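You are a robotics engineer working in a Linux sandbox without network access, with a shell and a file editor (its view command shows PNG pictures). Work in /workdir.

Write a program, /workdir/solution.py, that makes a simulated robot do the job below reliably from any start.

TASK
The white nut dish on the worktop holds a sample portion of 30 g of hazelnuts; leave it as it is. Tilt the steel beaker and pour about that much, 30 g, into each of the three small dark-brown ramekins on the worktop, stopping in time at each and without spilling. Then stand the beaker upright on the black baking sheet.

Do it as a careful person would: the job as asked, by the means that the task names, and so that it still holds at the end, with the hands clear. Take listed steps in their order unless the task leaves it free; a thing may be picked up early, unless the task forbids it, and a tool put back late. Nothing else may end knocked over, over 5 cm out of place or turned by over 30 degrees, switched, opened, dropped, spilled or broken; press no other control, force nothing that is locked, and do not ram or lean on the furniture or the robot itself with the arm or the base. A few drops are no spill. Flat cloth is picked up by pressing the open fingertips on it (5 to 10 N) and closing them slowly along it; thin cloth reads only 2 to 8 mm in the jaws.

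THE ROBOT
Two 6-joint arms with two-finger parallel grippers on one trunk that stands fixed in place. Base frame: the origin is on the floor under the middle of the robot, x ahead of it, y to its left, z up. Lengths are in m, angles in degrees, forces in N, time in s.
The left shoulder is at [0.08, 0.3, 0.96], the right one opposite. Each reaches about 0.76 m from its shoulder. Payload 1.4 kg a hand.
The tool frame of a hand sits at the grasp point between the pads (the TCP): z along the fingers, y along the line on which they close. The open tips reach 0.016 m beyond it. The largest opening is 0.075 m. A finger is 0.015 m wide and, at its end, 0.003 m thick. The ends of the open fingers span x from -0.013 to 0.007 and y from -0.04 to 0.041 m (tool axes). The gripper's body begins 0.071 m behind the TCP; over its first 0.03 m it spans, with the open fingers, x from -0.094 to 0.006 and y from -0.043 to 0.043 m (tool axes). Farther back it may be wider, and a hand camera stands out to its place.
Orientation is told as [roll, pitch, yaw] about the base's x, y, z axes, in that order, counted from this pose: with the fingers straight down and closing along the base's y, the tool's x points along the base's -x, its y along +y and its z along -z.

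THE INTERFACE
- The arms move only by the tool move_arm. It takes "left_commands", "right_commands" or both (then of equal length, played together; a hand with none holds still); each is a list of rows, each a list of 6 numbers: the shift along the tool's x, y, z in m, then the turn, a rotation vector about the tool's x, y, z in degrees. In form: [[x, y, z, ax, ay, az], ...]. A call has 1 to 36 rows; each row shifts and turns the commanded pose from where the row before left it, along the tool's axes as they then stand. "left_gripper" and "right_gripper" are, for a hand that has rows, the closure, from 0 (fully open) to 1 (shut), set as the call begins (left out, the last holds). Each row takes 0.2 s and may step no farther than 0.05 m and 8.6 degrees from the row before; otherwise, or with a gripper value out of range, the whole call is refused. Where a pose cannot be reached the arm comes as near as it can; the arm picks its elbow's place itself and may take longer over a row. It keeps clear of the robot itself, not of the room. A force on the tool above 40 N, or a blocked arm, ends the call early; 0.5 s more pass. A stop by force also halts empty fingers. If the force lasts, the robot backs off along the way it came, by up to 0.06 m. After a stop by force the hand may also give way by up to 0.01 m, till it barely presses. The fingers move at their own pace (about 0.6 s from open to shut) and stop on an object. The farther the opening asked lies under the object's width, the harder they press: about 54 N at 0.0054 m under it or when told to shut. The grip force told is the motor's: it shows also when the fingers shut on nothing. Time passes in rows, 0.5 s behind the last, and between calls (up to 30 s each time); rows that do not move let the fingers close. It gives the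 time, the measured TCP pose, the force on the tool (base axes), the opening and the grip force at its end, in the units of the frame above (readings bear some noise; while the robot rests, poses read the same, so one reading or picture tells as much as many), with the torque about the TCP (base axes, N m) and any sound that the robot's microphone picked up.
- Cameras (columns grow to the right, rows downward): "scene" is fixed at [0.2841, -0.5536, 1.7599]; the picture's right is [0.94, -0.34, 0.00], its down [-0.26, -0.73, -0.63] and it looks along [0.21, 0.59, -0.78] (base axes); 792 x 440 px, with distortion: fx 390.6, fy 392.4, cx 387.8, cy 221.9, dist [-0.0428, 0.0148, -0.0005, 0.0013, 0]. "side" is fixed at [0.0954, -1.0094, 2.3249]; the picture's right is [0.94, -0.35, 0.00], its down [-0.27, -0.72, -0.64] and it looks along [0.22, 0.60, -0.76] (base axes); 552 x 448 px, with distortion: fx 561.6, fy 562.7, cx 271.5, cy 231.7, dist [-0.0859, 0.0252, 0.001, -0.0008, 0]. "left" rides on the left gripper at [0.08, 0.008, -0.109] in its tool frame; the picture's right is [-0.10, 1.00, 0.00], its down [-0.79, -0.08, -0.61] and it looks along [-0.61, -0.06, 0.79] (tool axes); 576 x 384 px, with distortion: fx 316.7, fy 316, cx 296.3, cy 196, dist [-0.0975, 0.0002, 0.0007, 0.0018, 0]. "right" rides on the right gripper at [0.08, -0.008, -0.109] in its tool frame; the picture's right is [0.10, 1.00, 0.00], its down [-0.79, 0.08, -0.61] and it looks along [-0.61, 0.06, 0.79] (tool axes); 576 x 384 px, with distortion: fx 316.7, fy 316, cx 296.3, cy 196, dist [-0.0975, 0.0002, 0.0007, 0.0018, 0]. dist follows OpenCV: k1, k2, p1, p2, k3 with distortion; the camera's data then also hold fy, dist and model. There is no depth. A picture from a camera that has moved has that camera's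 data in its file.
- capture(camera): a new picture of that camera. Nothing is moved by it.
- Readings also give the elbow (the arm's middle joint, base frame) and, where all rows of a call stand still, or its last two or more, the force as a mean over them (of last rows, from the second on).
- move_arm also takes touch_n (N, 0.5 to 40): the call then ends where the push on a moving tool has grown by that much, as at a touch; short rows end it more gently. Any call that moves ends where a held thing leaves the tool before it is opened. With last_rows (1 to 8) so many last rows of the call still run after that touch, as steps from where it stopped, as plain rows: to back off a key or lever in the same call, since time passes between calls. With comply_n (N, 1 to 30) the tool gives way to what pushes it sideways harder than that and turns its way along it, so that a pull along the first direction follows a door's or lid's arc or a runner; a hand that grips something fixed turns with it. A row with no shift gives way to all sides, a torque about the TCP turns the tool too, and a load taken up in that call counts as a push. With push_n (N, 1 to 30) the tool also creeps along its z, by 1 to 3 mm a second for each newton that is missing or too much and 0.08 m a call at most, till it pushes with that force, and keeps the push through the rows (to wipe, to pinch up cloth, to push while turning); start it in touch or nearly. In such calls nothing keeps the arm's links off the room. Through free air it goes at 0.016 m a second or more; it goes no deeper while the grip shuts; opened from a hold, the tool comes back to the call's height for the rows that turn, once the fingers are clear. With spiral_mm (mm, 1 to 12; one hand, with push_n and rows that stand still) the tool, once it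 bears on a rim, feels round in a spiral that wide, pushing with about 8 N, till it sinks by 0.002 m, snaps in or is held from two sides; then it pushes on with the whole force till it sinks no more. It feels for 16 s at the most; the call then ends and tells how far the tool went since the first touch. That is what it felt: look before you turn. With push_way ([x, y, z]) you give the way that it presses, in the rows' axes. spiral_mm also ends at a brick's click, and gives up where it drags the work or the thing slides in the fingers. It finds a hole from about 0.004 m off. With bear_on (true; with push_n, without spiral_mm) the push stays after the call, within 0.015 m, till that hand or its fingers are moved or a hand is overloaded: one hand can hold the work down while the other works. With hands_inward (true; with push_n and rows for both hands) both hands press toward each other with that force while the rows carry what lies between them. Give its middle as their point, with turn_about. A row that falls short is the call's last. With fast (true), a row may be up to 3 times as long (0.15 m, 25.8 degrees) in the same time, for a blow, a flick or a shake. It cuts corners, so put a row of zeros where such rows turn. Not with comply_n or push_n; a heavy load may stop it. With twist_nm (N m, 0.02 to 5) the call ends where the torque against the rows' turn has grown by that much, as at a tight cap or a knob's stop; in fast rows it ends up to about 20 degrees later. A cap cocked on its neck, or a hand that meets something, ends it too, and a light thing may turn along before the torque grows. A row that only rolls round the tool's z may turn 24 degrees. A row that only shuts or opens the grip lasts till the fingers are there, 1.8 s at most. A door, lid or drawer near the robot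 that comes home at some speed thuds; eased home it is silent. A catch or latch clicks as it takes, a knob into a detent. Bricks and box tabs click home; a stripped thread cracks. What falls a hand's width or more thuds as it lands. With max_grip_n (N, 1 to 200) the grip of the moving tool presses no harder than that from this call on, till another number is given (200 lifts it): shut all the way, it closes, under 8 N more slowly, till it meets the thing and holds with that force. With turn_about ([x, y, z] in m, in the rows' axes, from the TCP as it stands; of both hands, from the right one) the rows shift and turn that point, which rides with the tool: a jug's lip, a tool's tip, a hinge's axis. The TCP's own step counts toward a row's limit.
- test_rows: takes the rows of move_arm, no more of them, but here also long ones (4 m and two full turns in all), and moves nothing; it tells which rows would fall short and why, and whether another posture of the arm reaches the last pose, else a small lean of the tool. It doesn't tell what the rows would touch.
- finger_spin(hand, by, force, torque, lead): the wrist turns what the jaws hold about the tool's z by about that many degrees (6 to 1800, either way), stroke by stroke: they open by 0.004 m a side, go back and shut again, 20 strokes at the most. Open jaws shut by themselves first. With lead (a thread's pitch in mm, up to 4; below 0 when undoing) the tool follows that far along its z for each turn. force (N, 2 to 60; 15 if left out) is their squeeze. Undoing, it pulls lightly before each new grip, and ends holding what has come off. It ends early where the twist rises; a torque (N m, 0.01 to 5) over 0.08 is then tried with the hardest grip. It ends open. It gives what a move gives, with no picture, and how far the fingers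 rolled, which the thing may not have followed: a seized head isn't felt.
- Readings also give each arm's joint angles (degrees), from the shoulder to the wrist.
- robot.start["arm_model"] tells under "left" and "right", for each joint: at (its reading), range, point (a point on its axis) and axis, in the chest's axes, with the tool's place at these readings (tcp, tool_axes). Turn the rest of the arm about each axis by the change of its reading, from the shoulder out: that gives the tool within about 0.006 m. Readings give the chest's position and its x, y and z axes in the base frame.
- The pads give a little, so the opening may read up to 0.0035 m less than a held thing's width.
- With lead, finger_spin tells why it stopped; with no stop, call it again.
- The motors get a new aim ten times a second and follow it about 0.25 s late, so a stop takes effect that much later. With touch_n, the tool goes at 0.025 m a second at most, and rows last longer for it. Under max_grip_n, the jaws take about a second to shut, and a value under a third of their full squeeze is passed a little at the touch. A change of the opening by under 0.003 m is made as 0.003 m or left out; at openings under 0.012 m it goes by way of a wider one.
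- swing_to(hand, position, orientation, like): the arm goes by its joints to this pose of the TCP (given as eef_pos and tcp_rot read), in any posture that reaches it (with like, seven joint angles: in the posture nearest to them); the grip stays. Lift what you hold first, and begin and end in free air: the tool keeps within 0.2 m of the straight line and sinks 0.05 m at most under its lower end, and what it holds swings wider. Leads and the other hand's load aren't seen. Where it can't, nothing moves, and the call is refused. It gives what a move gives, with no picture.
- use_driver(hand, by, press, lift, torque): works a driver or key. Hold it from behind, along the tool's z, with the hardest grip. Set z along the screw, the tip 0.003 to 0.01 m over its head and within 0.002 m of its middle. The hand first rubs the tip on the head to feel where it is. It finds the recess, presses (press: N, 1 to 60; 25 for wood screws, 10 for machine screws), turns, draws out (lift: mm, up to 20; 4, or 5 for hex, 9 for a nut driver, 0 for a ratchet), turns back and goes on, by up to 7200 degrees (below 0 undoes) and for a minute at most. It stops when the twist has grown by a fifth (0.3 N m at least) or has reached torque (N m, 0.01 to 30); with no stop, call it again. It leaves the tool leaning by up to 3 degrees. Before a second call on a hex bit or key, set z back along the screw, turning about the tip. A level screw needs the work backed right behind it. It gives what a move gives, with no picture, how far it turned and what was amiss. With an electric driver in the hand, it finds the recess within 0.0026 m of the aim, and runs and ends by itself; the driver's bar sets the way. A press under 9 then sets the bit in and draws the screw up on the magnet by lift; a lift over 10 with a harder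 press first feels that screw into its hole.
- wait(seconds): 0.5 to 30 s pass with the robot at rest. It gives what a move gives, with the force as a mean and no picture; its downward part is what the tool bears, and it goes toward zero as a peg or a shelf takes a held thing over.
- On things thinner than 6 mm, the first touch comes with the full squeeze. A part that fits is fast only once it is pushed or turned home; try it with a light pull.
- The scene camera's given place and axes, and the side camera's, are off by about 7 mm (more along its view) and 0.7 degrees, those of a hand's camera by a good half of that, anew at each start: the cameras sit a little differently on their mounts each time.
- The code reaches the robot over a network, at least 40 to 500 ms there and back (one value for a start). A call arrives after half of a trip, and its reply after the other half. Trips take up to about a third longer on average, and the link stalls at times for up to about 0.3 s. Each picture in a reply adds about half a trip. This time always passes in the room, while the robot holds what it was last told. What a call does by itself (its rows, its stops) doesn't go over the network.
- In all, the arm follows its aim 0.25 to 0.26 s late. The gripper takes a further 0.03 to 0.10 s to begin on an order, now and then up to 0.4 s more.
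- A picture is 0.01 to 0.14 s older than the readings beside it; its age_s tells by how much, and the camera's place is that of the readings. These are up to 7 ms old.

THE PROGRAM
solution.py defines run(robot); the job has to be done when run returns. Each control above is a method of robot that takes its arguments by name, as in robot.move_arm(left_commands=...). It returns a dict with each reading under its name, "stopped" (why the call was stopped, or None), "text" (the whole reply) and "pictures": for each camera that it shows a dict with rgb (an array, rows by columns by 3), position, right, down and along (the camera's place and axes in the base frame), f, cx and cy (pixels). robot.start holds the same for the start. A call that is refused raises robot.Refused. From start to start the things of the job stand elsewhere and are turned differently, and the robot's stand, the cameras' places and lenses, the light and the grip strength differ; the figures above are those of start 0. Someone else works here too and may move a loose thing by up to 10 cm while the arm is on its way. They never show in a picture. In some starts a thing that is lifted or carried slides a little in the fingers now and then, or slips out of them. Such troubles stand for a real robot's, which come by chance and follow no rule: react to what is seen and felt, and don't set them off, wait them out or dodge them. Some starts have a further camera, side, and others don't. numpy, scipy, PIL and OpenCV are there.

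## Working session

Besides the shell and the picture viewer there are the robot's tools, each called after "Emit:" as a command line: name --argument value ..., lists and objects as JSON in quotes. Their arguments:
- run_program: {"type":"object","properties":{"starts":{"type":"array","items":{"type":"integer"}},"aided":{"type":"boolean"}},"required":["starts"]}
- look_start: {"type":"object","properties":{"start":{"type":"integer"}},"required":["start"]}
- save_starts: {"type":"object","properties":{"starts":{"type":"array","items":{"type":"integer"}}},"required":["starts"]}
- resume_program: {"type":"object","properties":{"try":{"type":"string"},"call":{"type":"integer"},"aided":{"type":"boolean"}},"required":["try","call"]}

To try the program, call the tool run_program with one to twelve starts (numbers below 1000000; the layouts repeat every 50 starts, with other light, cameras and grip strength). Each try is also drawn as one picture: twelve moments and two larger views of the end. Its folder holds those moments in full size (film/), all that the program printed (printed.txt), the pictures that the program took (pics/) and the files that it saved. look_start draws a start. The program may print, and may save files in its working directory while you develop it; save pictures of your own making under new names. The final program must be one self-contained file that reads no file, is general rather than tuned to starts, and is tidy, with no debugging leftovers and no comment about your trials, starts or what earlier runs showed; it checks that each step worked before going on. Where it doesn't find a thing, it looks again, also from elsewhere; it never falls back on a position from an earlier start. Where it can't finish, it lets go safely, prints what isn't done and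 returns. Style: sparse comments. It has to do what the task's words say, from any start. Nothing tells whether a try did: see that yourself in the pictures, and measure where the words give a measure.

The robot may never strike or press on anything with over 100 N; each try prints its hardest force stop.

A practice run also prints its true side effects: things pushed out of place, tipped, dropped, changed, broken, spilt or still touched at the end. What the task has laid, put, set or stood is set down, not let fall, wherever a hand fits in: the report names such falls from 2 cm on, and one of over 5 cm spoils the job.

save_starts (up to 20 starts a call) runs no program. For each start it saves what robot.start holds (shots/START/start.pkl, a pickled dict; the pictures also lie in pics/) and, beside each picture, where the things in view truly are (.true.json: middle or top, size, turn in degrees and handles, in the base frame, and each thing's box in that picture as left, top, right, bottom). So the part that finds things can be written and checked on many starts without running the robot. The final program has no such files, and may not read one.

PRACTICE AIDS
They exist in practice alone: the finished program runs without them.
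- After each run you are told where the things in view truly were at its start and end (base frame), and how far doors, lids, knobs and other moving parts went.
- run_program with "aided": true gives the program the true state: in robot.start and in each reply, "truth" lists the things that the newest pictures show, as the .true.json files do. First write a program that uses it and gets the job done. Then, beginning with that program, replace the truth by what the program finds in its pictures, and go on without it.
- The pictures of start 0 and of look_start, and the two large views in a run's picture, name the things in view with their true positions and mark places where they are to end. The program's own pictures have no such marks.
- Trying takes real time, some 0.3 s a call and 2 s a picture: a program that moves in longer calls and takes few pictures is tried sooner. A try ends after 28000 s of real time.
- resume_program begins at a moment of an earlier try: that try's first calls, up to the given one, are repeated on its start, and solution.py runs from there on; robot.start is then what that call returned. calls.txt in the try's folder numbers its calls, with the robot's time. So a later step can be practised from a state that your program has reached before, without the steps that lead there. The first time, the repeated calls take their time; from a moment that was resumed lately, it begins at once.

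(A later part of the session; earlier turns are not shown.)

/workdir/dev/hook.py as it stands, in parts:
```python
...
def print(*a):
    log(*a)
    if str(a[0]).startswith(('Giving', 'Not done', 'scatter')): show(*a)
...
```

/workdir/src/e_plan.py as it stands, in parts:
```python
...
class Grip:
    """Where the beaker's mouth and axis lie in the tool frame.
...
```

```bash
cd /workdir && cat src/d_side.py src/d_heap.py; cat dev/hook.py dev/w1.py dev/w3.py dev/gseq.py dev/sq.py; ls runs | tail -30
```

```text
def outline(eye, mouth, axis):
    """Points on the beaker's two sides and on the near parts of its lip and foot, for any number of poses."""
    mouth, axis = mouth[..., None, :], axis[..., None, :]
    depths, bends = np.linspace(0.004, 0.11, 36)[:, None], np.linspace(-1.1, 1.1, 27)[:, None]
    ray = eye - mouth - ((eye - mouth) * axis).sum(-1, keepdims=True) * axis
    toward, across, radii = unit(ray), np.cross(axis, unit(ray)), beaker_radius(depths)
    sine = np.minimum(radii / np.linalg.norm(ray, axis=-1, keepdims=True), 1)
    line, half = mouth - depths * axis + radii * sine * toward, radii * np.sqrt(1 - sine ** 2) * across
    arc = np.cos(bends) * toward + np.sin(bends) * across
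    return line - half, line + half, mouth + BEAKER_MOUTH * arc, mouth - BEAKER_HEIGHT * axis + BEAKER_FOOT * arc


def fit_beaker(picture, mouth, axis, spread, gripper):
    """The mouth and axis that best explain the beaker's outline, and a score up to 1.

    The spread is how far they may be from those given: three shifts (toward the camera, across, along the axis)
    and two leans (toward, across)."""
    slope = cv2.Sobel(np.log(picture.rgb + 12), cv2.CV_32F, 1, 0)
    fine, coarse = (np.abs(cv2.GaussianBlur(slope, (0, 0), width, sigmaY=1.5)).mean(-1) for width in (0.9, 2.5))
    sides = np.tanh(np.maximum(fine - coarse, 0) / 0.08)  # the edges of highlights are soft
    rise = cv2.Sobel(cv2.blur(np.log(picture.rgb.mean(-1) + 20), (5, 1)), cv2.CV_32F, 0, 1)
    ends = np.tanh(np.abs(cv2.GaussianBlur(rise, (0, 0), 1) - cv2.GaussianBlur(rise, (0, 0), 4)) / 0.2)
    ends[cv2.dilate(gripper.astype(np.uint8), np.ones((7, 15), np.uint8)) > 0] = 0.3
    across = unit(np.cross(axis, picture.eye - mouth))
    frame = np.array([np.cross(across, axis), across, axis])

    def poses(guesses):
        axes = unit(axis + guesses[..., 3:] @ frame[:2])
        return mouth + guesses[..., :3] @ frame + 0.04 * (axes - axis), axes

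    dice, best = np.random.default_rng(0), np.zeros((1, 5))
    for narrowing, blur in ((1, 2.5), (0.4, 1.5), (0.2, 1), (0.1, 0.6), (0.04, 0.6)):
        guesses = (best + dice.normal(size=(6000 // len(best), len(best), 5)) * spread * narrowing).reshape(-1, 5)
        parts = np.stack([np.nan_to_num(picture.sample(points, cv2.GaussianBlur(edges, (0, 0), blur)), nan=0.3).mean(1)
                          for points, edges in zip(outline(picture.eye, *poses(guesses)), (sides, sides, ends, ends))], 1)
        order = np.argsort(0.02 * ((guesses / spread) ** 2).sum(1) - parts @ [1, 1, 0.8, 0.6])
        best = guesses[order[:40]]
    mouth, axis = poses(best[0])
    left, right = outline(picture.eye, mouth, axis)[:2]
    bands = picture.sample(np.linspace(left, right, 9)[2:-2, 3:], ends)
    contrast = np.nan_to_num(np.tanh(picture.sample(np.array([left, right]), fine) / 0.22), nan=0.3).mean()
    return mouth, axis, (2 * contrast + parts[order[0], 2]) / 3 - np.nan_to_num(bands - 0.15).mean()


def gripper_mask(pictures):
    """The pixels that are dark in all these pictures of a hand camera."""
    return np.max([p.rgb.mean(-1) / np.percentile(p.rgb, 70) for p in pictures], 0) < 0.42


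def fingertip_offset(picture, gripper, position, axes):
    """How far along the tool's y the picture shows the open fingertips from where they should be."""
    shifts, ups = np.arange(-0.012, 0.012, 0.00025), np.arange(-0.02, 0.02, 0.0005)
    tips = []
    for side in (-1, 1):
        x, y = np.meshgrid(ups, side * 0.039 + shifts, indexing='ij')
        dark = picture.sample(position + np.stack([x, y, 0 * x + 0.016], -1) @ axes.T, gripper.astype(np.float32)) > 0.5
        rows = np.flatnonzero(dark.any(1))
        if len(rows) < 10 or rows[-1] == len(ups) - 1:
            return 0.0
        tips.append(shifts[np.nonzero(dark[rows[-1] - 5:rows[-1] + 1])[1]].mean())
    return np.mean(tips) if abs(tips[0] - tips[1]) < 0.011 else 0.0


def bowl_view(rim):
    """The ramekin as seen straight on, in units of the worktop's colour."""
    ray = unit(rim.place - rim.picture.eye)
    right = unit(np.cross(ray, UP))
    u, v = np.meshgrid(np.linspace(-1, 1, 177), np.linspace(-1, 1, 177))
    angles = np.arctan2(-v, u) + np.arctan2(right[1], right[0])
    radii = np.hypot(u, v) * (rim.shape[0] + rim.shape[3] * np.cos(2 * angles) + rim.shape[4] * np.sin(2 * angles))
    points = rim.middle + radii[..., None] * np.stack([np.cos(angles), np.sin(angles), 0 * u], -1)
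    return rim.picture.sample(points) / worktop_colour(rim.picture, rim.place)


def grams_in(rim):
    """The grams of nuts in a ramekin, as a small convolutional network counts them."""
    def cells(count):
        return np.meshgrid(*[(np.arange(count) + 0.5) * 2 / count - 1] * 2)

    view = cv2.resize(np.nan_to_num(bowl_view(rim), nan=0.1).astype(np.float32), (64, 64), interpolation=cv2.INTER_AREA)
    x = np.log((view + 0.03) / 0.15) @ [[0.4, 1, 0], [0.4, -1, 0.7], [0.2, 0, -0.7]] * (np.hypot(*cells(64)) < 0.94)[..., None]
    elevation = np.degrees(np.arcsin(unit(rim.picture.eye - rim.place)[2]))
    weights = np.frombuffer(base64.b85decode(''.join(NET_WEIGHTS.split())), np.int8) / 127
    for number, (size, stride, gap, outputs, scale) in enumerate(NET_LAYERS):
        if number == 3:
            x = np.dstack([x, *cells(16), np.full((16, 16), elevation / 10 - 5)])
        reach = gap * (size - 1) + 1
        x = np.pad(x, [((reach - stride) // 2,) * 2] * 2 + [(0, 0)])
        patches = np.lib.stride_tricks.sliding_window_view(x, (reach, reach), (0, 1))[::stride, ::stride, :, ::gap, ::gap]
        kernel, bias, weights = np.split(weights, [patches[0, 0].size * outputs, (patches[0, 0].size + 1) * outputs])
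        y = scale * (patches.reshape(*patches.shape[:2], -1) @ kernel.reshape(-1, outputs) + bias)
        x = np.maximum(y, 0.1 * y)
    return max(float(y.sum()), 0.0)


import time, pickle
np.set_printoptions(precision=4, suppress=True, linewidth=170)
show = print
def log(*a):
    with open('log.txt', 'a') as f: show(*a, file=f)
def print(*a):
    log(*a)
    if str(a[0]).startswith(('Giving', 'Not done', 'scatter')): show(*a)
class Spy:
    """dev wrapper: logs calls and saves pictures"""
    def __init__(s, robot):
        s._r = robot; s.start = robot.start; s.Refused = robot.Refused; s.n = 0; s.last = robot.start; s.tag = ''; s.truth = robot.start.get('truth'); s.t0 = time.time(); s.calls = 0; s.extra = None
    def __getattr__(s, k):
        f = getattr(s._r, k)
        def g(**a):
            t = time.time(); r = f(**a); s.calls += 1
            if r.get('truth'): s.truth = r['truth']
            if k == 'capture':
                s.n += 1
                pickle.dump(dict(r, readings={k: v for k, v in s.last.items() if k not in ('pictures', 'text', 'arm_model', 'truth')}, extra=s.extra, call=s.calls, grip=s.__dict__.get('grip')), open('snap_%03d_%s_%s.pkl' % (s.n, a['camera'], s.tag), 'wb'))
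            elif 'clock' in r:
                s.last = r
                odd = [l[:110] for l in r['text'].split('\n') if l and not l.startswith(('left joints allow', 'right joints allow', 'left_', 'right_', 'chest', 'clock', 'truth', 'stops so far'))]
                if (odd and s.calls > 2 and not s.tag.startswith(('grab', 'count'))) or r['stopped']: print('   !!', s.calls, (r['stopped'] or ' / '.join(odd))[:120])
            return r
        return g
def things(robot, name):
    return [t for t in robot.truth if t['name'] == name]
def note(robot, arm, tag):
    print('%-10s call %d t %.0f real %.0f' % (tag, robot.calls, robot.last['clock'], time.time() - robot.t0), 'dq', (arm.measured - arm.q).round(1), 'miss', (1000 * arm.miss()).round(1), 'load %.3f open %.4f' % (arm.load, arm.opening))


real_run = run
BEFORE = AFTER = None
MAXCALLS = 420
def run(robot):
    spy = Spy(robot); state = {}; short = []
    def wrap(cls, name, before=None, after=None):
        f = getattr(cls, name)
        def g(self, *a, **k):
            if before: before(self, *a, **k)
            r = f(self, *a, **k)
            if after: after(self, r, *a, **k)
            return r
        setattr(cls, name, g)
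    def tag(t, extra=None): spy.tag, spy.extra = t, extra
    def mm(v): return str((1000 * np.asarray(v)).round().astype(int).tolist()).replace(' ', '')
    def at(): return 'c%d' % spy.calls
    def gr(h): return 'o%.1f d%.0f sw%.0f oh%.0f' % (1000 * h.opening, 1000 * h.grip.depth, h.grip.swing, 1000 * h.grip.overhang) if h.grip else 'none'
    def cap(j):
        if spy.calls > MAXCALLS: raise Hopeless('dev cap')
    def ramekin_tag(h, p, arrived=False): tag('%d_%s' % (state['k'], 't%s' % state['tilt'] if arrived else 'first'), p)
    def filled(j, r, h, k): log('fill', k, h.hand[0], at(), ' '.join(state['seq']), gr(h), state.get('stance')); short.append('%d:%.0f' % (k, j.grams[k]))
    wrap(Job, '__init__', after=lambda j, r, *a: state.update(job=j, k=9, seq=[]))
    wrap(Job, 'step', cap)
    wrap(Job, 'look_around', lambda j, **k: tag('far'), lambda j, r, **k: log('far', at(), mm(j.ramekins), mm(j.beaker), mm(j.sheet.middle)))
    wrap(Hand, 'see_beaker', lambda h, p: tag('beaker', np.r_[p[:2], TOP + BEAKER_HEIGHT + h.rise]))
    wrap(Hand, 'see_standing', lambda h, m, *a, **k: tag('standing', m))
    wrap(Hand, 'see_sheet', lambda h, p: tag('sheet', np.r_[p[:2], TOP + h.rise]))
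    wrap(Hand, 'see_held', lambda h: setattr(spy, 'grip', (h.grip.mouth.copy(), h.grip.axis.copy())))
    wrap(Hand, 'grasp', after=lambda h, r, m, hd, g: (log('grasp', h.hand, at(), mm(m), mm(r - m), 'stretch %.2f rise %.3f' % (h.grip.stretch, h.rise), gr(h), 'ahead %.0f' % (1000 * np.linalg.norm(np.cross(h.grip.mouth, h.grip.axis)))), short.append(h.hand[0].upper())))
    wrap(Hand, 'lift', lambda h, *a: tag('lift'), lambda h, r, *a: log('lift', at(), 'load %.2f' % h.load, gr(h)))
    wrap(Hand, 'put', lambda h, m, hd, **k: (tag('put'), state.update(g=gr(h))), lambda h, r, m, hd, **k: log('put', h.hand, at(), mm(m), mm(r - m), state['g']))
    wrap(Hand, 'see_ramekin', ramekin_tag)
    wrap(Hand, 'shake', lambda h, rim, st, tilt, *a, **k: state.update(tilt='%g' % round(tilt, 1), stance=st))
    wrap(Hand, 'portion', after=lambda h, r, rim: state['seq'].append('%s:%.0f' % (state.get('tilt', ''), r) if state.get('tilt') != state.get('shown') else '%.0f' % r) or state.update(shown=state.get('tilt')))
    wrap(Job, 'fill', lambda j, h, k: state.update(k=k, seq=[], tilt=''), filled)
    if BEFORE: BEFORE(spy)
    real_run(spy)
    show(' '.join(short), at(), 't%.0f' % spy.last['clock'], 'real %.0f' % (time.time() - spy.t0))
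    if AFTER: AFTER(spy, state['job'])
ENOUGH = 35
def BEFORE(spy):
    global STROKE
    STROKE = (0.022, 0.015)[int(spy.start['pictures']['scene']['position'][0] * 1e4) % 2]; log('stroke', STROKE)
exec(open('/workdir/dev/lib.py').read())
# believed grip before each picture: depth, ahead, swing
for run in sys.argv[1:]:
    o=[]; last=None
    for f in sorted(glob.glob(f'/workdir/runs/{run}/snap*')):
        d=pickle.load(open(f,'rb')); cam=list(d['pictures'])[0]; g=d.get('grip')
        if cam not in SIDE or g is None or 'standing' in f or 'beaker' in f: continue
        if last is not None and d['call']==last+1: last=d['call']; continue
        last=d['call']; m,a=g; u=np.cross([0,1,0],a)
        o.append(('\n ' if 'lift' in f else '')+'%.1f:%.0f/%.0f/%.0f'%(1000*d['readings'][cam+'_opening'],1000*m@a,1000*(m-.04*a)@u*np.sign(u[2]),np.degrees(np.arcsin(-a[2]))-20))
    print(run,' '.join(o))
exec(open('/workdir/dev/lib.py').read())
# run lo hi cols : full hand pictures with the believed beaker outline
run,lo,hi,cols=sys.argv[1],*map(int,sys.argv[2:5]); ims=[]; last=None
for f in sorted(glob.glob(f'/workdir/runs/{run}/snap*')):
    n=int(f.split('snap_')[1][:3])
    if not lo<=n<=hi: continue
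    P=snap(f)
    if P.cam not in SIDE or (last is not None and P.d['call']==last+1): last=P.d['call']; continue
    last=P.d['call']; i=show(P,.5); g=P.d.get('grip'); p,A=P.pose
    if g is not None:
        for pts in outline(P.eye,p+A@g[0],A@g[1]): dots(i,P,pts[::4])
    cv2.putText(i,f.split('snap_')[-1][:-4]+' o%.1f'%(1000*P.d['readings'][P.cam+'_opening']),(3,20),0,.7,(0,0,255),2); ims.append(i)
sheet(ims,cols,scale=min(1,1500/576/cols))
029_start26
029_start30
029_start33
029_start36
029_start9
030_start1
030_start10
030_start13
030_start14
030_start3
030_start4
030_start6
030_start7
030_start72
030_start76
031_start54
031_start56
031_start60
031_start80
032_start60
033_start103
033_start104
033_start106
033_start110
033_start3
033_start60
033_start83
033_start84
033_start85
033_start86
```

```bash
cd /workdir && cp -r src old/src_033 && cat dev/w2.py dev/scatter.py dev/lib.py dev/smoke.py | head -150; python - <<'E'
exec(open('/workdir/dev/lib.py').read())
for s in (-.3,-.2,-.1,0,.1,.2,.35,.5,.7):
    g=Grip(s); u=np.cross([0,1,0],g.axis); print(s, g.mouth.round(4), g.axis.round(2), u.round(2), round(g.mouth@u,4), round(g.overhang,4))
E
```

```text
def AFTER(spy, job):
    if not job.holder and job.ramekins is not None and not job.unfilled:
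        job.left.leave(); scatter_all(spy, job.ramekins + job.shift)


def scatter_all(robot, places):
    """practice only: empties the ramekins one by one with the left hand, to count what they held"""
    h = 'left'; A = Arm(robot, h); A.take(robot.last); A.restart()
    places = [np.array(p[:2]) for p in places]; x = min(p[0] for p in places) + 0.07
    order = sorted(range(len(places)), key=lambda k: np.hypot(*(places[k] - [.06, .3])))
    for n, k in enumerate(order):
        rim = at_height(places[k], TOP + RAMEKIN_HEIGHT)
        A.load = 0; A.go(READY, looking_posture(h, None, rim, 24), closure=0.55); robot.tag = 'grab%d' % k
        r = find_rim(A.picture(), rim, RAMEKIN_RADIUS)
        if r is None: print('scatter: not found', k); continue
        rim = r.place; hd = bearing(h, rim)
        for pitch in (45, 40, 35, 30):
            R = hand_axes(hd, pitch); wall = rim + 0.04 * R[:, 1] - 0.008 * UP
            if joint_room(inverse(h, wall + .04 * UP, R)) > 0: break
        A.go(inverse(h, wall + .1 * UP, R), inverse(h, wall + .04 * UP, R)); A.settle(); A.go(inverse(h, wall, R), stride=.015); A.follow([A.q] * 3, closure=1.0)
        A.load = .15; held = A.opening
        try:
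            A.go(inverse(h, wall + .14 * UP - .04 * R[:, 2], R), stride=.03)
            def at(y, p, roll, z=1.13): return inverse(h, np.array([x, y, z]), hand_axes(bearing(h, [x, y]), p, -roll))
            if n:
                y0 = (0.60, 0.26)[n - 1]
                A.go(at(y0, pitch - 15, 0), at(y0, pitch - 25, 45))
                A.go(at(y0 - .05, pitch - 32, 75), at(y0 - .13, pitch - 45, 110), at(y0 - .16, -17, 116), stride=.02, angle=6); A.follow([A.q] * 4)
                A.go(at(y0 - .16, 10, 0, 1.2))
            A.go(inverse(h, np.array([.06, .72, 1.14]), hand_axes(90, 40)))
            A.go(np.array([90, 20, 40, -55, 0, 0.])); A.go(np.array([90, 20, 70, 50, 0, 0.])); A.follow([A.q] * 3, closure=0.0)
            if n:
                A.load = 0; t = np.array([x, y0 - .13, TOP]); eye, cam = camera_mount(h)
                for p in (110, 100, 90, 80, 70):
                    R = hand_axes(bearing(h, t), p); q = inverse(h, t - R @ (eye + .33 * unit(np.array([0, -.25, 1]) @ cam)), R)
                    if joint_room(q) > 0: break
                A.go(q); robot.tag = 'count%d' % k; robot.extra = t; A.picture()
        except Trouble as e: print('scatter', k, e)
        if not .001 < held < .02: print('scatter: bad grip', k, held)
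import pickle,glob,sys,re
for _f in ['a_kin','b_arm','c_pic','d_disc','d_far','d_side','d_heap','e_plan','f_zz_weights']: exec(open(f'/workdir/src/{_f}.py').read())
np.set_printoptions(precision=4,suppress=True,linewidth=170)
def snap(f):
    d=pickle.load(open(f,'rb')); cam=list(d['pictures'])[0]; P=Picture(d['pictures'][cam]); P.d=d; P.cam=cam
    if cam in SIDE:
        s=SIDE[cam]; a=d['readings'][cam+'_joint angles']; P.q=np.array([-s*a[0],a[1],a[3],a[4],s*(a[5]-90),s*a[6]]); P.pose=forward(cam,P.q)[:2]
    return P
def one(run,pat): return snap(glob.glob(f'{run}/snap*{pat}.pkl')[0])
def show(P,g=0.6):
    im=P.rgb[:,:,::-1]*85/P.rgb.mean(); return np.ascontiguousarray((np.clip(im/220,0,1)**g*255).astype('u1'))
def dots(im,P,pts,c=(0,255,0),s=1):
    for p in P.project(np.reshape(pts,(-1,3))): cv2.circle(im,(int(p[0]*s*8+4*(s-1)),int(p[1]*s*8+4*(s-1))),8,c,-1,shift=3)
def sheet(ims,cols,f='/workdir/m.png',scale=1):
    ims=[cv2.resize(i,None,fx=scale,fy=scale,interpolation=cv2.INTER_AREA if scale<1 else cv2.INTER_CUBIC) for i in ims]
    while len(ims)%cols: ims.append(ims[0]*0)
    cv2.imwrite(f,np.vstack([np.hstack(ims[i:i+cols]) for i in range(0,len(ims),cols)]))
"""runs solution.py against an ideal arm and the pictures of an earlier run, only to catch plain programming errors"""
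import sys,os,glob,pickle,numpy as np
run=sys.argv[1]; S={}; exec(open('/workdir/solution.py').read(),S); os.makedirs('/tmp/smoke',exist_ok=True); os.chdir('/tmp/smoke')
for f in glob.glob('*'): os.remove(f)
from scipy.spatial.transform import Rotation
class R:
    class Refused(Exception): pass
    def __init__(s):
        s.start=pickle.load(open('/workdir/shots/%d/start.pkl'%(int(run.split('start')[1])%50),'rb')); s.t=s.start['truth']=pickle.load(open(sorted(glob.glob(f'/workdir/runs/{run}/snap_*'))[0],'rb')).get('truth') or []
        s.fs=sorted(glob.glob(f'/workdir/runs/{run}/snap_*'),key=lambda f:int(f.split('snap_')[1].split('_')[0])); s.st={k:v for k,v in s.start.items() if k not in('pictures','truth')}; s.n=0
        s.pose={h:S['forward'](h,S['Arm'](s,h).measured)[:2] for h in('left','right')}
    def reply(s):
        s.n+=1
        if s.n>int(sys.argv[2]): print('smoke: enough'); os._exit(0)
        for h,(p,A) in s.pose.items():
            S['LEAST_BEND']=5; q=S['inverse'](h,p,A); S['LEAST_BEND']=20; g=S['SIDE'][h]; s.st[h+'_joint angles']=[-g*q[0],q[1],0,q[2],q[3],90+g*q[4],g*q[5]]
        return dict(s.st,stopped=None,text='',pictures={})
    def move_arm(s,**a):
        for h in s.pose:
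            for r in a.get(h+'_commands',[]): p,A=s.pose[h]; s.pose[h]=p+A@r[:3],A@Rotation.from_rotvec(r[3:],degrees=True).as_matrix()
            if h+'_gripper' in a: s.st[h+'_opening']=.0635 if a[h+'_gripper']>.9 else .075
        return s.reply()
    def wait(s,**a): return s.reply()
    def swing_to(s,**a): return s.reply()
    def capture(s,camera):
        s.reply(); f=next((f for f in s.fs if '_%s_'%camera in f),None)
        if f is None: return dict(pictures={camera:s.start['pictures'][camera]},truth=s.t)
        s.fs.remove(f); d=pickle.load(open(f,'rb')); return dict(pictures=d['pictures'],truth=d.get('truth') or [])
S['run'](R()); print('smoke: ended')
-0.3 [-0.0515  0.     -0.0134] [-0.94  0.   -0.34] [-0.34  0.    0.94] 0.005 0.011
-0.2 [-0.0478  0.     -0.0121] [-0.94  0.   -0.34] [-0.34  0.    0.94] 0.005 0.0081
-0.1 [-0.044   0.     -0.0107] [-0.94  0.   -0.34] [-0.34  0.    0.94] 0.005 0.0052
0 [-0.0402  0.     -0.0093] [-0.94  0.   -0.34] [-0.34  0.    0.94] 0.005 0.0024
0.1 [-0.0378  0.     -0.0069] [-0.95  0.   -0.31] [-0.31  0.    0.95] 0.005 0.0019
0.2 [-0.0353  0.     -0.0047] [-0.96  0.   -0.27] [-0.27  0.    0.96] 0.005 0.0013
0.35 [-0.0314  0.     -0.0017] [-0.98  0.   -0.21] [-0.21  0.    0.98] 0.005 -0.0002
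0.5 [-0.0238  0.      0.0013] [-0.99  0.   -0.16] [-0.16  0.    0.99] 0.005 -0.0051
0.7 [-0.0135  0.      0.0059] [-1.    0.   -0.08] [-0.08  0.    1.  ] 0.007 -0.0114
```

```bash
cd /workdir && for r in 033_start104 033_start86 033_start3 033_start106; do echo == $r; cut -c1-420 runs/$r/log.txt | head -24; done; python dev/gseq.py 033_start86 033_start104
```

```text
== 033_start104
stroke 0.015
far c4 [[476,177],[428,-31],[620,56]] [677,-152] [465,-260]
grasp right c16 [692,-156,1019] [-2,-8,17] stretch -0.15 rise -0.009 o66.2 d46 sw0 oh7 ahead 6
lift c18 load 0.30 o65.6 d47 sw-4 oh10
fill 2 r c91 :0 83:0 85:0 87:0 89:2 91:3 93:3 95:12 93:12 93.8:14 94.6:12 95.4:18 94.2:22 93:25 92.1:24 92.9:24 93.7:27 92.7:28 93.5:27 94.3:26 95.1:27 95.9:29 95.1:26 95.9:28 96.7:28 97.5:30 98.3:27 99.1:30 99.9:34 98.8:33 99.6:35 98.8:38 o59.4 d56 sw15 oh29 (15, 23)
put right c102 [706,-300,1036] [-1,-4,-6] o59.4 d56 sw15 oh29
far c105 [[476,177],[428,-31],[620,59]] [695,-293] [465,-260]
grasp right c115 [710,-300,1020] [-1,4,16] stretch -0.30 rise -0.009 o62.1 d56 sw1 oh14 ahead 6
lift c117 load 0.44 o64.8 d25 sw5 oh-13
put right c126 [713,-180,1036] [16,1,-3] o64.8 d25 sw5 oh-13
far c129 [[476,177],[428,-31],[620,59]] [723,-164] [465,-260]
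grasp right c142 [739,-168,1021] [-2,-11,16] stretch -0.30 rise -0.008 o62.9 d52 sw-0 oh10 ahead 5
lift c144 load 0.33 o62.1 d56 sw-5 oh17
fill 0 r c161 :0 83:0 85:0 87:0 89:0 91:0 93:2 95:7 o59.1 d82 sw2 oh40 (15, 23)
put right c171 [539,-75,1037] [9,3,-4] o59.1 d82 sw2 oh40
far c174 [[476,177],[430,-31],[623,56]] [539,-62] [465,-260]
grasp right c189 [554,-67,1020] [-10,0,16] stretch -0.30 rise -0.010 o64.0 d54 sw-0 oh11 ahead 5
lift c191 load 0.29 o64.0 d56 sw-2 oh19
   !! 235 stopped in row 17 (right hand): the held thing left the tool; the commanded pose is now the measured one
Looking again: the right arm was stopped: stopped in row 17 (right hand): the held thing left the tool; the commanded pose is now the measured one.
far c242 [[476,176],[428,-32],[623,57]] [539,-62] [465,-260]
Looking again: the beaker is not where it was seen.
far c253 [[476,176],[428,-31],[626,56]] [539,-62] [465,-260]
Looking again: the beaker is not where it was seen.
== 033_start86
stroke 0.022
far c4 [[488,268],[558,63],[683,151]] [737,-62] [580,-315]
grasp right c16 [719,-51,1034] [-7,-16,8] stretch -0.30 rise -0.003 o62.9 d50 sw-0 oh10 ahead 5
lift c18 load 0.30 o62.9 d51 sw-2 oh11
   !! 41 stopped in row 4 (right hand): the held thing left the tool; the commanded pose is now the measured one
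Looking again: the right arm was stopped: stopped in row 4 (right hand): the held thing left the tool; the commanded pose is now the measured one.
far c48 [[487,268],[558,63],[682,152]] [737,-62] [580,-315]
Looking again: the beaker is not where it was seen.
far c59 [[487,268],[560,63],[682,152]] [737,-62] [580,-315]
Looking again: the beaker is not where it was seen.
far c70 [[487,268],[558,63],[682,152]] [737,-62] [585,-315]
Looking again: the beaker is not where it was seen.
far c81 [[487,268],[558,63],[682,152]] [737,-62] [580,-315]
Looking again: the beaker is not where it was seen.
far c92 [[487,268],[558,63],[682,151]] [737,-62] [585,-315]
Looking again: the beaker is not where it was seen.
far c103 [[487,268],[558,63],[682,152]] [737,-62] [580,-315]
Looking again: the beaker is not where it was seen.
far c114 [[487,268],[558,63],[682,152]] [737,-62] [585,-315]
Looking again: the beaker is not where it was seen.
far c125 [[487,268],[558,63],[682,152]] [737,-62] [585,-315]
Looking again: the beaker is not where it was seen.
far c136 [[487,268],[558,63],[682,152]] [737,-62] [585,-315]
Looking again: the beaker is not where it was seen.
== 033_start3
stroke 0.022
far c4 [[522,209],[472,-21],[618,32]] [584,-153] [570,-350]
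grasp right c16 [593,-145,1037] [-8,-7,5] stretch -0.30 rise -0.003 o66.4 d53 sw0 oh12 ahead 6
lift c18 load 0.30 o66.4 d51 sw-2 oh13
fill 0 r c47 :0 83:1 85:4 11 83.5:11 84.8:17 83.4:17 84.2:18 85:18 85.8:19 86.6:19 87.4:20 88.2:19 o59.2 d76 sw9 oh22 (15, 23)
put right c56 [492,-150,1042] [7,2,1] o59.2 d76 sw9 oh22
far c59 [[522,209],[471,-17],[618,32]] [502,-153] [570,-350]
grasp right c71 [508,-142,1037] [0,-5,9] stretch -0.30 rise 0.002 o62.6 d54 sw0 oh11 ahead 5
lift c73 load 0.28 o65.5 d13 sw-1 oh-24
put right c82 [508,-147,1047] [-1,1,-2] o65.5 d13 sw-1 oh-24
far c85 [[522,209],[471,-17],[618,32]] [508,-154] [570,-350]
grasp right c95 [517,-141,1037] [-8,-7,6] stretch -0.30 rise -0.002 o62.1 d52 sw-0 oh9 ahead 4
lift c97 load 0.31 o61.5 d53 sw-2 oh12
fill 0 r c112 :20 83:19 83.8:19 84.6:20 85.4:18 86.2:19 o59.2 d76 sw7 oh19 (15, 23)
put right c121 [491,-150,1043] [7,3,2] o59.2 d76 sw7 oh19
far c124 [[522,209],[471,-17],[618,32]] [502,-150] [570,-350]
grasp right c137 [510,-139,1037] [-8,-5,6] stretch -0.30 rise -0.002 o64.7 d51 sw-0 oh10 ahead 5
lift c139 load 0.27 o64.7 d50 sw-2 oh10
fill 0 r c177 :20 83:22 83.8:19 84.6:21 85.4:20 86.2:19 87:20 87.8:22 88.6:20 89.4:23 88.5:24 89.3:27 88.3:31 87.3:31 88.1:32 88.9:37 o61.8 d52 sw-3 oh13 (15, 23)
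fill 2 r c214 :0 87.7:0 89.7:0 91.7:2 2 93.7:5 8 92.7:8 94:16 92.2:14 93:19 92.1:18 92.9:18 93.7:19 94.5:18 95.3:21 94.4:21 o59.2 d77 sw13 oh20 (15, 23)
put right c223 [490,-150,1043] [1,-5,0] o59.2 d77 sw13 oh20
far c226 [[522,207],[471,-18],[618,32]] [490,-159] [570,-350]
grasp right c235 [499,-149,1037] [-8,-6,6] stretch -0.30 rise -0.002 o61.8 d52 sw-0 oh10 ahead 5
lift c237 load 0.28 o61.8 d50 sw-2 oh12
== 033_start106
stroke 0.022
far c4 [[465,11],[428,255],[630,125]] [615,-26] [480,-265]
grasp right c16 [620,-24,1040] [-6,-7,9] stretch -0.30 rise 0.004 o62.6 d54 sw0 oh11 ahead 5
lift c18 load 0.27 o62.6 d56 sw-4 oh18
fill 2 r c53 :0 83:1 85:0 87:0 89:0 91:0 93:0 95:8 93.3:11 92.4:17 91.1:15 91.9:17 92.7:15 93.5:19 92.5:26 90.9:27 91.7:28 o60.0 d76 sw2 oh36 (15, 11)
put right c62 [585,-90,1049] [0,4,-2] o60.0 d76 sw2 oh36
far c65 [[465,12],[428,255],[631,127]] [583,-84] [480,-265]
grasp left c75 [580,-93,1042] [-4,7,-4] stretch -0.30 rise -0.007 o61.9 d50 sw-0 oh8 ahead 4
lift c77 load 0.41 o61.9 d53 sw-4 oh14
fill 2 l c100 :28 83:27 83.8:27 84.6:27 85.4:28 86.2:28 87:27 87.8:28 88.6:27 89.4:27 o59.3 d78 sw12 oh12 (15, 23)
put left c109 [547,-90,1038] [1,1,4] o59.3 d78 sw12 oh12
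far c112 [[465,12],[428,255],[631,127]] [564,-87] [480,-265]
grasp right c124 [566,-83,1039] [-4,-8,10] stretch -0.30 rise 0.004 o62.6 d53 sw-0 oh11 ahead 5
lift c126 load 0.32 o62.6 d54 sw-4 oh14
fill 1 r c147 :0 83:0 85:0 87:0 89:0 91:0 93:0 95:0 97:1 99:14 o60.0 d77 sw5 oh25 (15, 23)
put right c156 [672,-135,1049] [7,-2,-1] o60.0 d77 sw5 oh25
far c159 [[465,12],[428,255],[631,125]] [679,-133] [480,-265]
grasp right c172 [684,-132,1039] [-6,-9,9] stretch -0.30 rise 0.003 o62.4 d52 sw-0 oh9 ahead 4
lift c174 load 0.31 o62.4 d53 sw-2 oh11
fill 1 r c211 :15 87.1:13 87.9:15 88.7:15 89.5:15 90.3:14 91.1:14 91.9:13 92.7:14 93.5:15 94.3:13 95.1:15 95.9:14 96.7:18 95.7:17 96.5:19 97.3:17 98.1:17 o59.5 d80 sw8 oh31 (15, 23)
put right c220 [687,-135,1048] [3,4,-1] o59.5 d80 sw8 oh31
far c223 [[465,12],[428,253],[631,127]] [687,-127] [480,-265]
grasp right c236 [694,-126,1040] [-4,-9,9] stretch -0.30 rise 0.003 o62.2 d56 sw0 oh14 ahead 6
lift c238 load 0.28 o62.2 d57 sw-3 oh15
033_start86 
 62.9:50/5/-0 62.9:51/4/-2 62.9:52/4/-4 62.6:53/3/-5 61.5:53/3/-5 60.5:58/8/-6 60.5:59/10/-7 60.5:57/10/-7 60.5:56/10/-7 60.5:56/10/-7 60.5:56/10/-7 60.5:57/10/-7
033_start104 
 65.6:46/6/0 64.0:47/4/-4 64.0:48/6/-6 64.0:48/6/-6 62.9:49/7/-6 62.9:51/8/-7 62.4:50/8/-7 62.1:54/10/-4 61.8:56/11/-2 61.6:60/11/0 61.6:61/12/1 60.8:61/12/1 60.8:69/13/6 60.8:70/13/8 60.8:70/14/9 59.7:70/14/9 59.4:68/19/15 59.4:68/21/18 59.4:67/25/16 59.4:66/27/16 59.4:64/28/16 59.4:62/28/16 59.4:56/30/16 59.4:60/28/18 59.4:61/28/17 59.4:56/30/16 59.4:55/30/17 59.4:55/30/17 59.4:54/30/16 59.4:55/31/16 59.4:55/32/16 59.4:54/32/17 59.4:54/33/15 59.4:54/33/15 59.4:56/35/15 
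 64.8:56/6/1 64.8:25/4/5 
 62.1:52/5/-0 61.8:56/3/-5 61.8:58/4/-7 61.8:58/4/-7 62.1:58/4/-6 62.1:58/5/-6 61.8:58/5/-6 60.8:58/5/-6 59.1:67/11/-2 59.1:82/16/2 
 64.0:54/5/-0 63.7:56/8/-2 63.7:55/18/-5 63.7:54/24/-4 63.7:55/23/-6 62.9:54/25/-4 62.9:55/25/-6 62.9:55/26/-6 62.1:55/26/-4 62.1:56/27/-6 62.1:55/27/-7 62.1:54/28/-5 62.1:56/28/-6 61.3:56/27/-7 61.6:57/30/-4 61.6:55/30/-4 61.6:55/31/-4 61.6:55/31/-4 61.6:56/29/-6 61.6:56/29/-6 61.3:56/30/-4
```

```bash
cd /workdir && python dev/gseq.py 033_start84 033_start85 033_start110 033_start60 033_start83 033_start103 | python -c "
import sys
for l in sys.stdin:
    w=l.split(); o=[]; last=None
    for x in w:
        k=x.split(':')[0]
        if k!=last: o.append(x)
        last=k
    print(' '.join(o), '... last', w[-1] if w else '', len(w))
"; python dev/sq.py 033_start86 5 18 4; ls runs/033_start86 | head -30
```

```text
033_start84 ... last 033_start84 1
67.0:52/5/-0 66.8:54/7/-2 67.0:54/7/-2 66.8:53/7/-1 67.0:52/7/-1 66.8:52/7/-1 67.0:52/7/-1 66.8:52/7/-1 67.0:52/7/-1 66.8:52/7/-1 67.0:52/7/-1 66.8:52/7/-1 67.0:51/7/-1 66.8:52/7/-1 67.0:52/7/-1 66.8:53/8/-1 66.4:52/8/-0 66.6:52/8/-1 66.8:51/8/-0 66.4:52/8/-0 66.6:52/8/-1 66.4:52/8/-0 66.2:53/8/-1 66.4:53/9/-1 66.2:52/8/-0 66.0:52/8/-0 66.2:52/9/0 66.0:53/9/-0 66.2:53/9/-0 66.0:51/9/0 75.0:52/12/2 ... last 75.0:52/12/2 72
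033_start85 ... last 033_start85 1
66.5:52/6/-0 66.3:51/6/-1 66.5:50/6/-0 66.3:49/5/0 66.4:50/5/0 66.3:51/6/-1 66.4:52/7/-2 66.3:51/7/-2 66.2:50/7/-2 66.4:49/6/1 66.3:48/6/2 66.2:49/6/1 66.3:50/6/-1 66.2:50/6/1 66.3:50/7/-0 66.2:51/7/-1 66.1:51/7/-0 66.2:49/6/1 66.3:49/6/2 66.2:48/6/3 66.3:50/6/1 66.1:51/5/0 66.2:51/5/-1 66.1:51/6/2 66.3:50/6/2 66.2:49/6/3 66.1:50/5/1 ... last 66.1:50/5/1 48
63.0:53/5/-0 62.8:54/6/-1 63.0:52/6/-1 62.8:51/6/-0 62.9:52/7/-1 62.8:52/7/-1 62.9:52/6/-1 62.7:51/7/-1 62.9:51/6/-1 62.7:52/7/-1 ... last 62.7:51/6/-1 24
65.8:54/5/-0 65.7:53/5/-1 75.0:51/5/-1 ... last 75.0:51/5/-1 5
033_start110 ... last 033_start110 1
64.8:56/5/0 61.2:62/2/-2 61.4:63/5/-2 61.2:63/5/-2 61.0:64/6/-0 61.2:65/6/-0 61.0:64/7/-0 60.4:64/6/-0 60.6:69/15/6 60.2:69/15/6 60.0:69/15/9 60.2:71/16/9 60.0:71/16/8 60.2:71/16/9 59.8:71/17/8 60.0:74/17/8 59.8:74/16/9 60.0:74/16/9 ... last 60.0:74/16/9 30
62.4:50/5/-0 62.2:50/5/-2 62.4:54/5/-5 62.2:54/5/-5 62.0:54/4/-6 61.6:56/5/-4 61.2:59/7/-0 61.0:61/9/-1 60.8:65/8/4 60.0:66/11/2 59.6:62/18/6 59.4:64/20/7 ... last 59.4:56/30/6 41
62.0:52/5/-0 61.8:53/1/-2 61.2:54/1/-3 75.0:60/2/-1 ... last 75.0:60/2/-1 10
033_start60 ... last 033_start60 1
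62.4:52/6/0 62.1:52/1/-2 62.4:51/-1/-3 62.1:50/-1/-3 62.4:50/-0/-3 62.1:50/-1/-3 62.4:51/-1/-3 62.1:50/-1/-3 75.0:51/-1/-3 ... last 75.0:51/-1/-3 64
033_start83 ... last 033_start83 1
62.7:52/5/-0 62.5:51/1/-3 62.3:51/-1/-4 62.5:51/-2/-5 62.7:51/-2/-5 62.3:50/-2/-5 62.5:49/-2/-4 62.7:49/-2/-5 62.5:51/-2/-5 62.3:50/-1/-4 62.5:49/-1/-5 62.3:48/-2/-5 62.5:47/-2/-6 62.3:49/-2/-5 62.5:49/-1/-4 62.3:49/-1/-5 62.5:49/-2/-5 62.3:48/-2/-6 62.5:49/-1/-5 62.3:49/-1/-5 62.5:49/-1/-5 62.3:49/-1/-4 62.5:50/-1/-4 62.3:49/-1/-4 62.5:49/-1/-4 62.3:49/-1/-4 62.5:49/-0/-4 62.3:49/-1/-4 62.5:49/-1/-4 62.3:50/-0/-4 62.5:50/-1/-4 62.3:49/-0/-4 74.7:50/-0/-4 ... last 74.7:50/-0/-4 60
033_start103 ... last 033_start103 1
64.5:53/5/0 64.2:50/4/-1 64.5:53/5/-2 64.2:53/3/-4 64.5:53/5/-4 64.2:54/4/-3 64.0:53/5/-4 64.2:53/5/-4 64.0:51/4/-3 63.7:53/5/-4 64.0:51/5/-4 63.7:52/5/-4 64.0:52/5/-4 63.7:50/6/-4 74.9:50/6/-4 ... last 74.9:50/6/-4 61
calls.txt
film
film.png
log.txt
pics
printed.txt
snap_001_scene_far.pkl
snap_002_side_far.pkl
snap_003_right_beaker.pkl
snap_004_right_standing.pkl
snap_005_right_lift.pkl
snap_006_right_0_first.pkl
snap_007_right_0_first.pkl
snap_008_right_0_t83.pkl
snap_009_right_0_t85.pkl
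snap_010_right_0_t85.pkl
snap_011_right_0_t86.3.pkl
snap_012_right_0_t87.6.pkl
snap_013_right_0_t85.9.pkl
snap_014_right_0_t86.7.pkl
snap_015_right_0_t85.8.pkl
snap_016_right_0_t84.5.pkl
snap_017_scene_far.pkl
snap_018_side_far.pkl
snap_019_right_beaker.pkl
snap_020_right_beaker.pkl
snap_021_right_beaker.pkl
snap_022_scene_far.pkl
snap_023_side_far.pkl
snap_024_right_beaker.pkl
```

View /workdir/m.png

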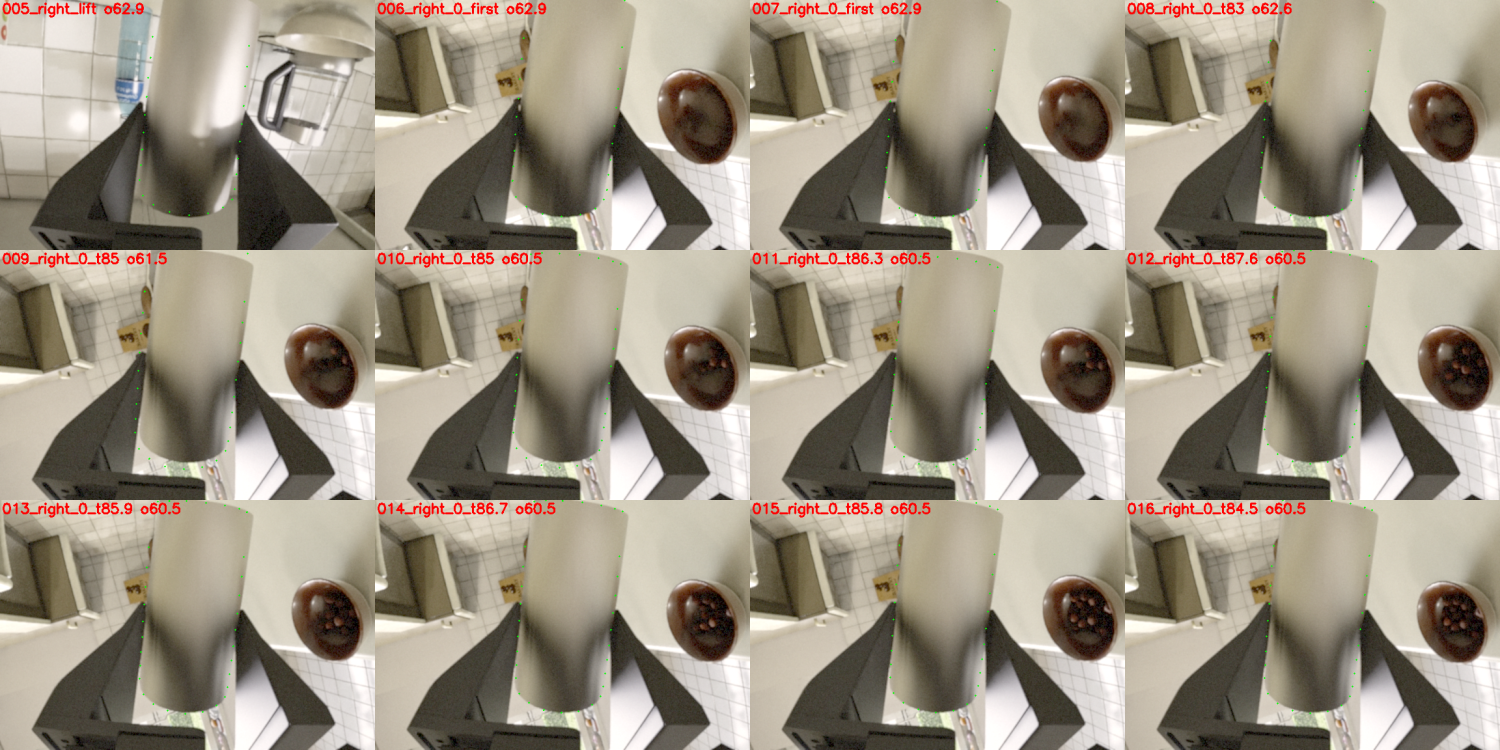

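```bash
cd /workdir && for r in runs/02[5-9]_* runs/030_*; do [ -f $r/log.txt ] || continue; echo -n "$(basename $r): "; grep '^fill' $r/log.txt | sed -E 's/^fill (.) (.) .* (o[0-9.]+ d[0-9-]+ sw[0-9-]+( oh[0-9-]+)?) (.*)$/\2 \3\5/' | tr '\n' '|' | cut -c1-220; echo; done; ls runs/026_start33
```

```text
025_start113: 
025_start13: 
025_start15: 
025_start18: 
025_start31: 
025_start55: 
025_start68: 
027_start1: 
027_start26: 
027_start30: 
027_start33: 
027_start36: 
029_start1: r o65.8 d41 sw0 oh-8(15, 23)|r o62.5 d52 sw5 oh4(15, 23)|l o59.4 d80 sw-5 oh49(15, 23)|

029_start10: 
029_start22: r o60.5 d66 sw-0 oh31(15, 8)|r o59.1 d78 sw2 oh47(15, 23)|l o61.3 d65 sw16 oh16(30, 23)|l o59.9 d77 sw14 oh14(20, 23)|l o61.8 d59 sw2 oh15(20, 23)|

029_start26: r o62.2 d52 sw-2 oh13(15, 23)|r o61.5 d56 sw-4 oh20(15, 23)|l o63.6 d55 sw15 oh4(15, 23)|

029_start30: r o67.5 d48 sw-3 oh4(15, 14)|r o67.5 d47 sw-2 oh3(15, 23)|r o67.5 d46 sw1 oh1(15, 23)|

029_start33: r o62.1 d49 sw-5 oh8(15, 23)|r o62.1 d46 sw-5 oh5(15, 23)|r o62.1 d49 sw-6 oh8(15, 23)|

029_start36: l o67.2 d56 sw-5 oh18(15, 23)|l o67.2 d53 sw-3 oh12(15, 23)|l o67.2 d52 sw-2 oh11(15, 23)|

029_start9: r o61.2 d63 sw-0 oh19(15, 23)|r o61.6 d61 sw0 oh18(15, 23)|r o60.8 d68 sw7 oh19(15, 23)|l o59.8 d77 sw17 oh3(15, 23)|

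030_start1: r o57.8 d84 sw15 oh22(15, 23)|l o62.0 d57 sw-6 oh20(15, 23)|l o62.0 d57 sw-6 oh20(15, 23)|l o61.4 d62 sw-3 oh22(15, 23)|

030_start10: r o63.7 d59 sw-2 oh14(15, 23)|r o63.4 d60 sw-3 oh17(15, 23)|r o63.4 d59 sw-1 oh14(15, 23)|

030_start13: l o65.3 d54 sw-4 oh16(15, 23)|l o65.3 d55 sw-9 oh19(15, 23)|l o65.1 d55 sw-4 oh17(15, 23)|

030_start14: r o66.2 d45 sw1 oh3(15, 23)|r o66.2 d44 sw3 oh2(15, 23)|r o65.8 d45 sw5 oh-0(15, 23)|

030_start3: r o60.6 d63 sw3 oh20(15, 23)|r o60.0 d67 sw5 oh23(15, 23)|r o60.0 d68 sw1 oh24(15, 23)|

030_start4: r o65.7 d61 sw-5 oh20(15, 23)|r o65.7 d61 sw-5 oh21(15, 23)|r o65.7 d60 sw-5 oh20(15, 23)|

030_start6: r o62.7 d56 sw-4 oh23(15, 20)|r o62.5 d55 sw-4 oh23(15, 23)|r o62.5 d54 sw1 oh19(15, 23)|

030_start7: r o61.6 d63 sw6 oh17(15, 23)|r o61.2 d67 sw12 oh13(25, 23)|r o62.4 d52 sw1 oh5(20, 23)|

030_start72: r o63.2 d54 sw-5 oh20(15, 23)|l o60.3 d60 sw1 oh24(15, 23)|l o62.4 d53 sw0 oh11(15, 23)|

030_start76: r o66.4 d56 sw-3 oh18(15, 23)|r o66.4 d54 sw-0 oh14(15, 23)|l o62.9 d48 sw-1 oh4(15, 23)|

calls.txt
film
film.png
pics
printed.txt
solution.py
```

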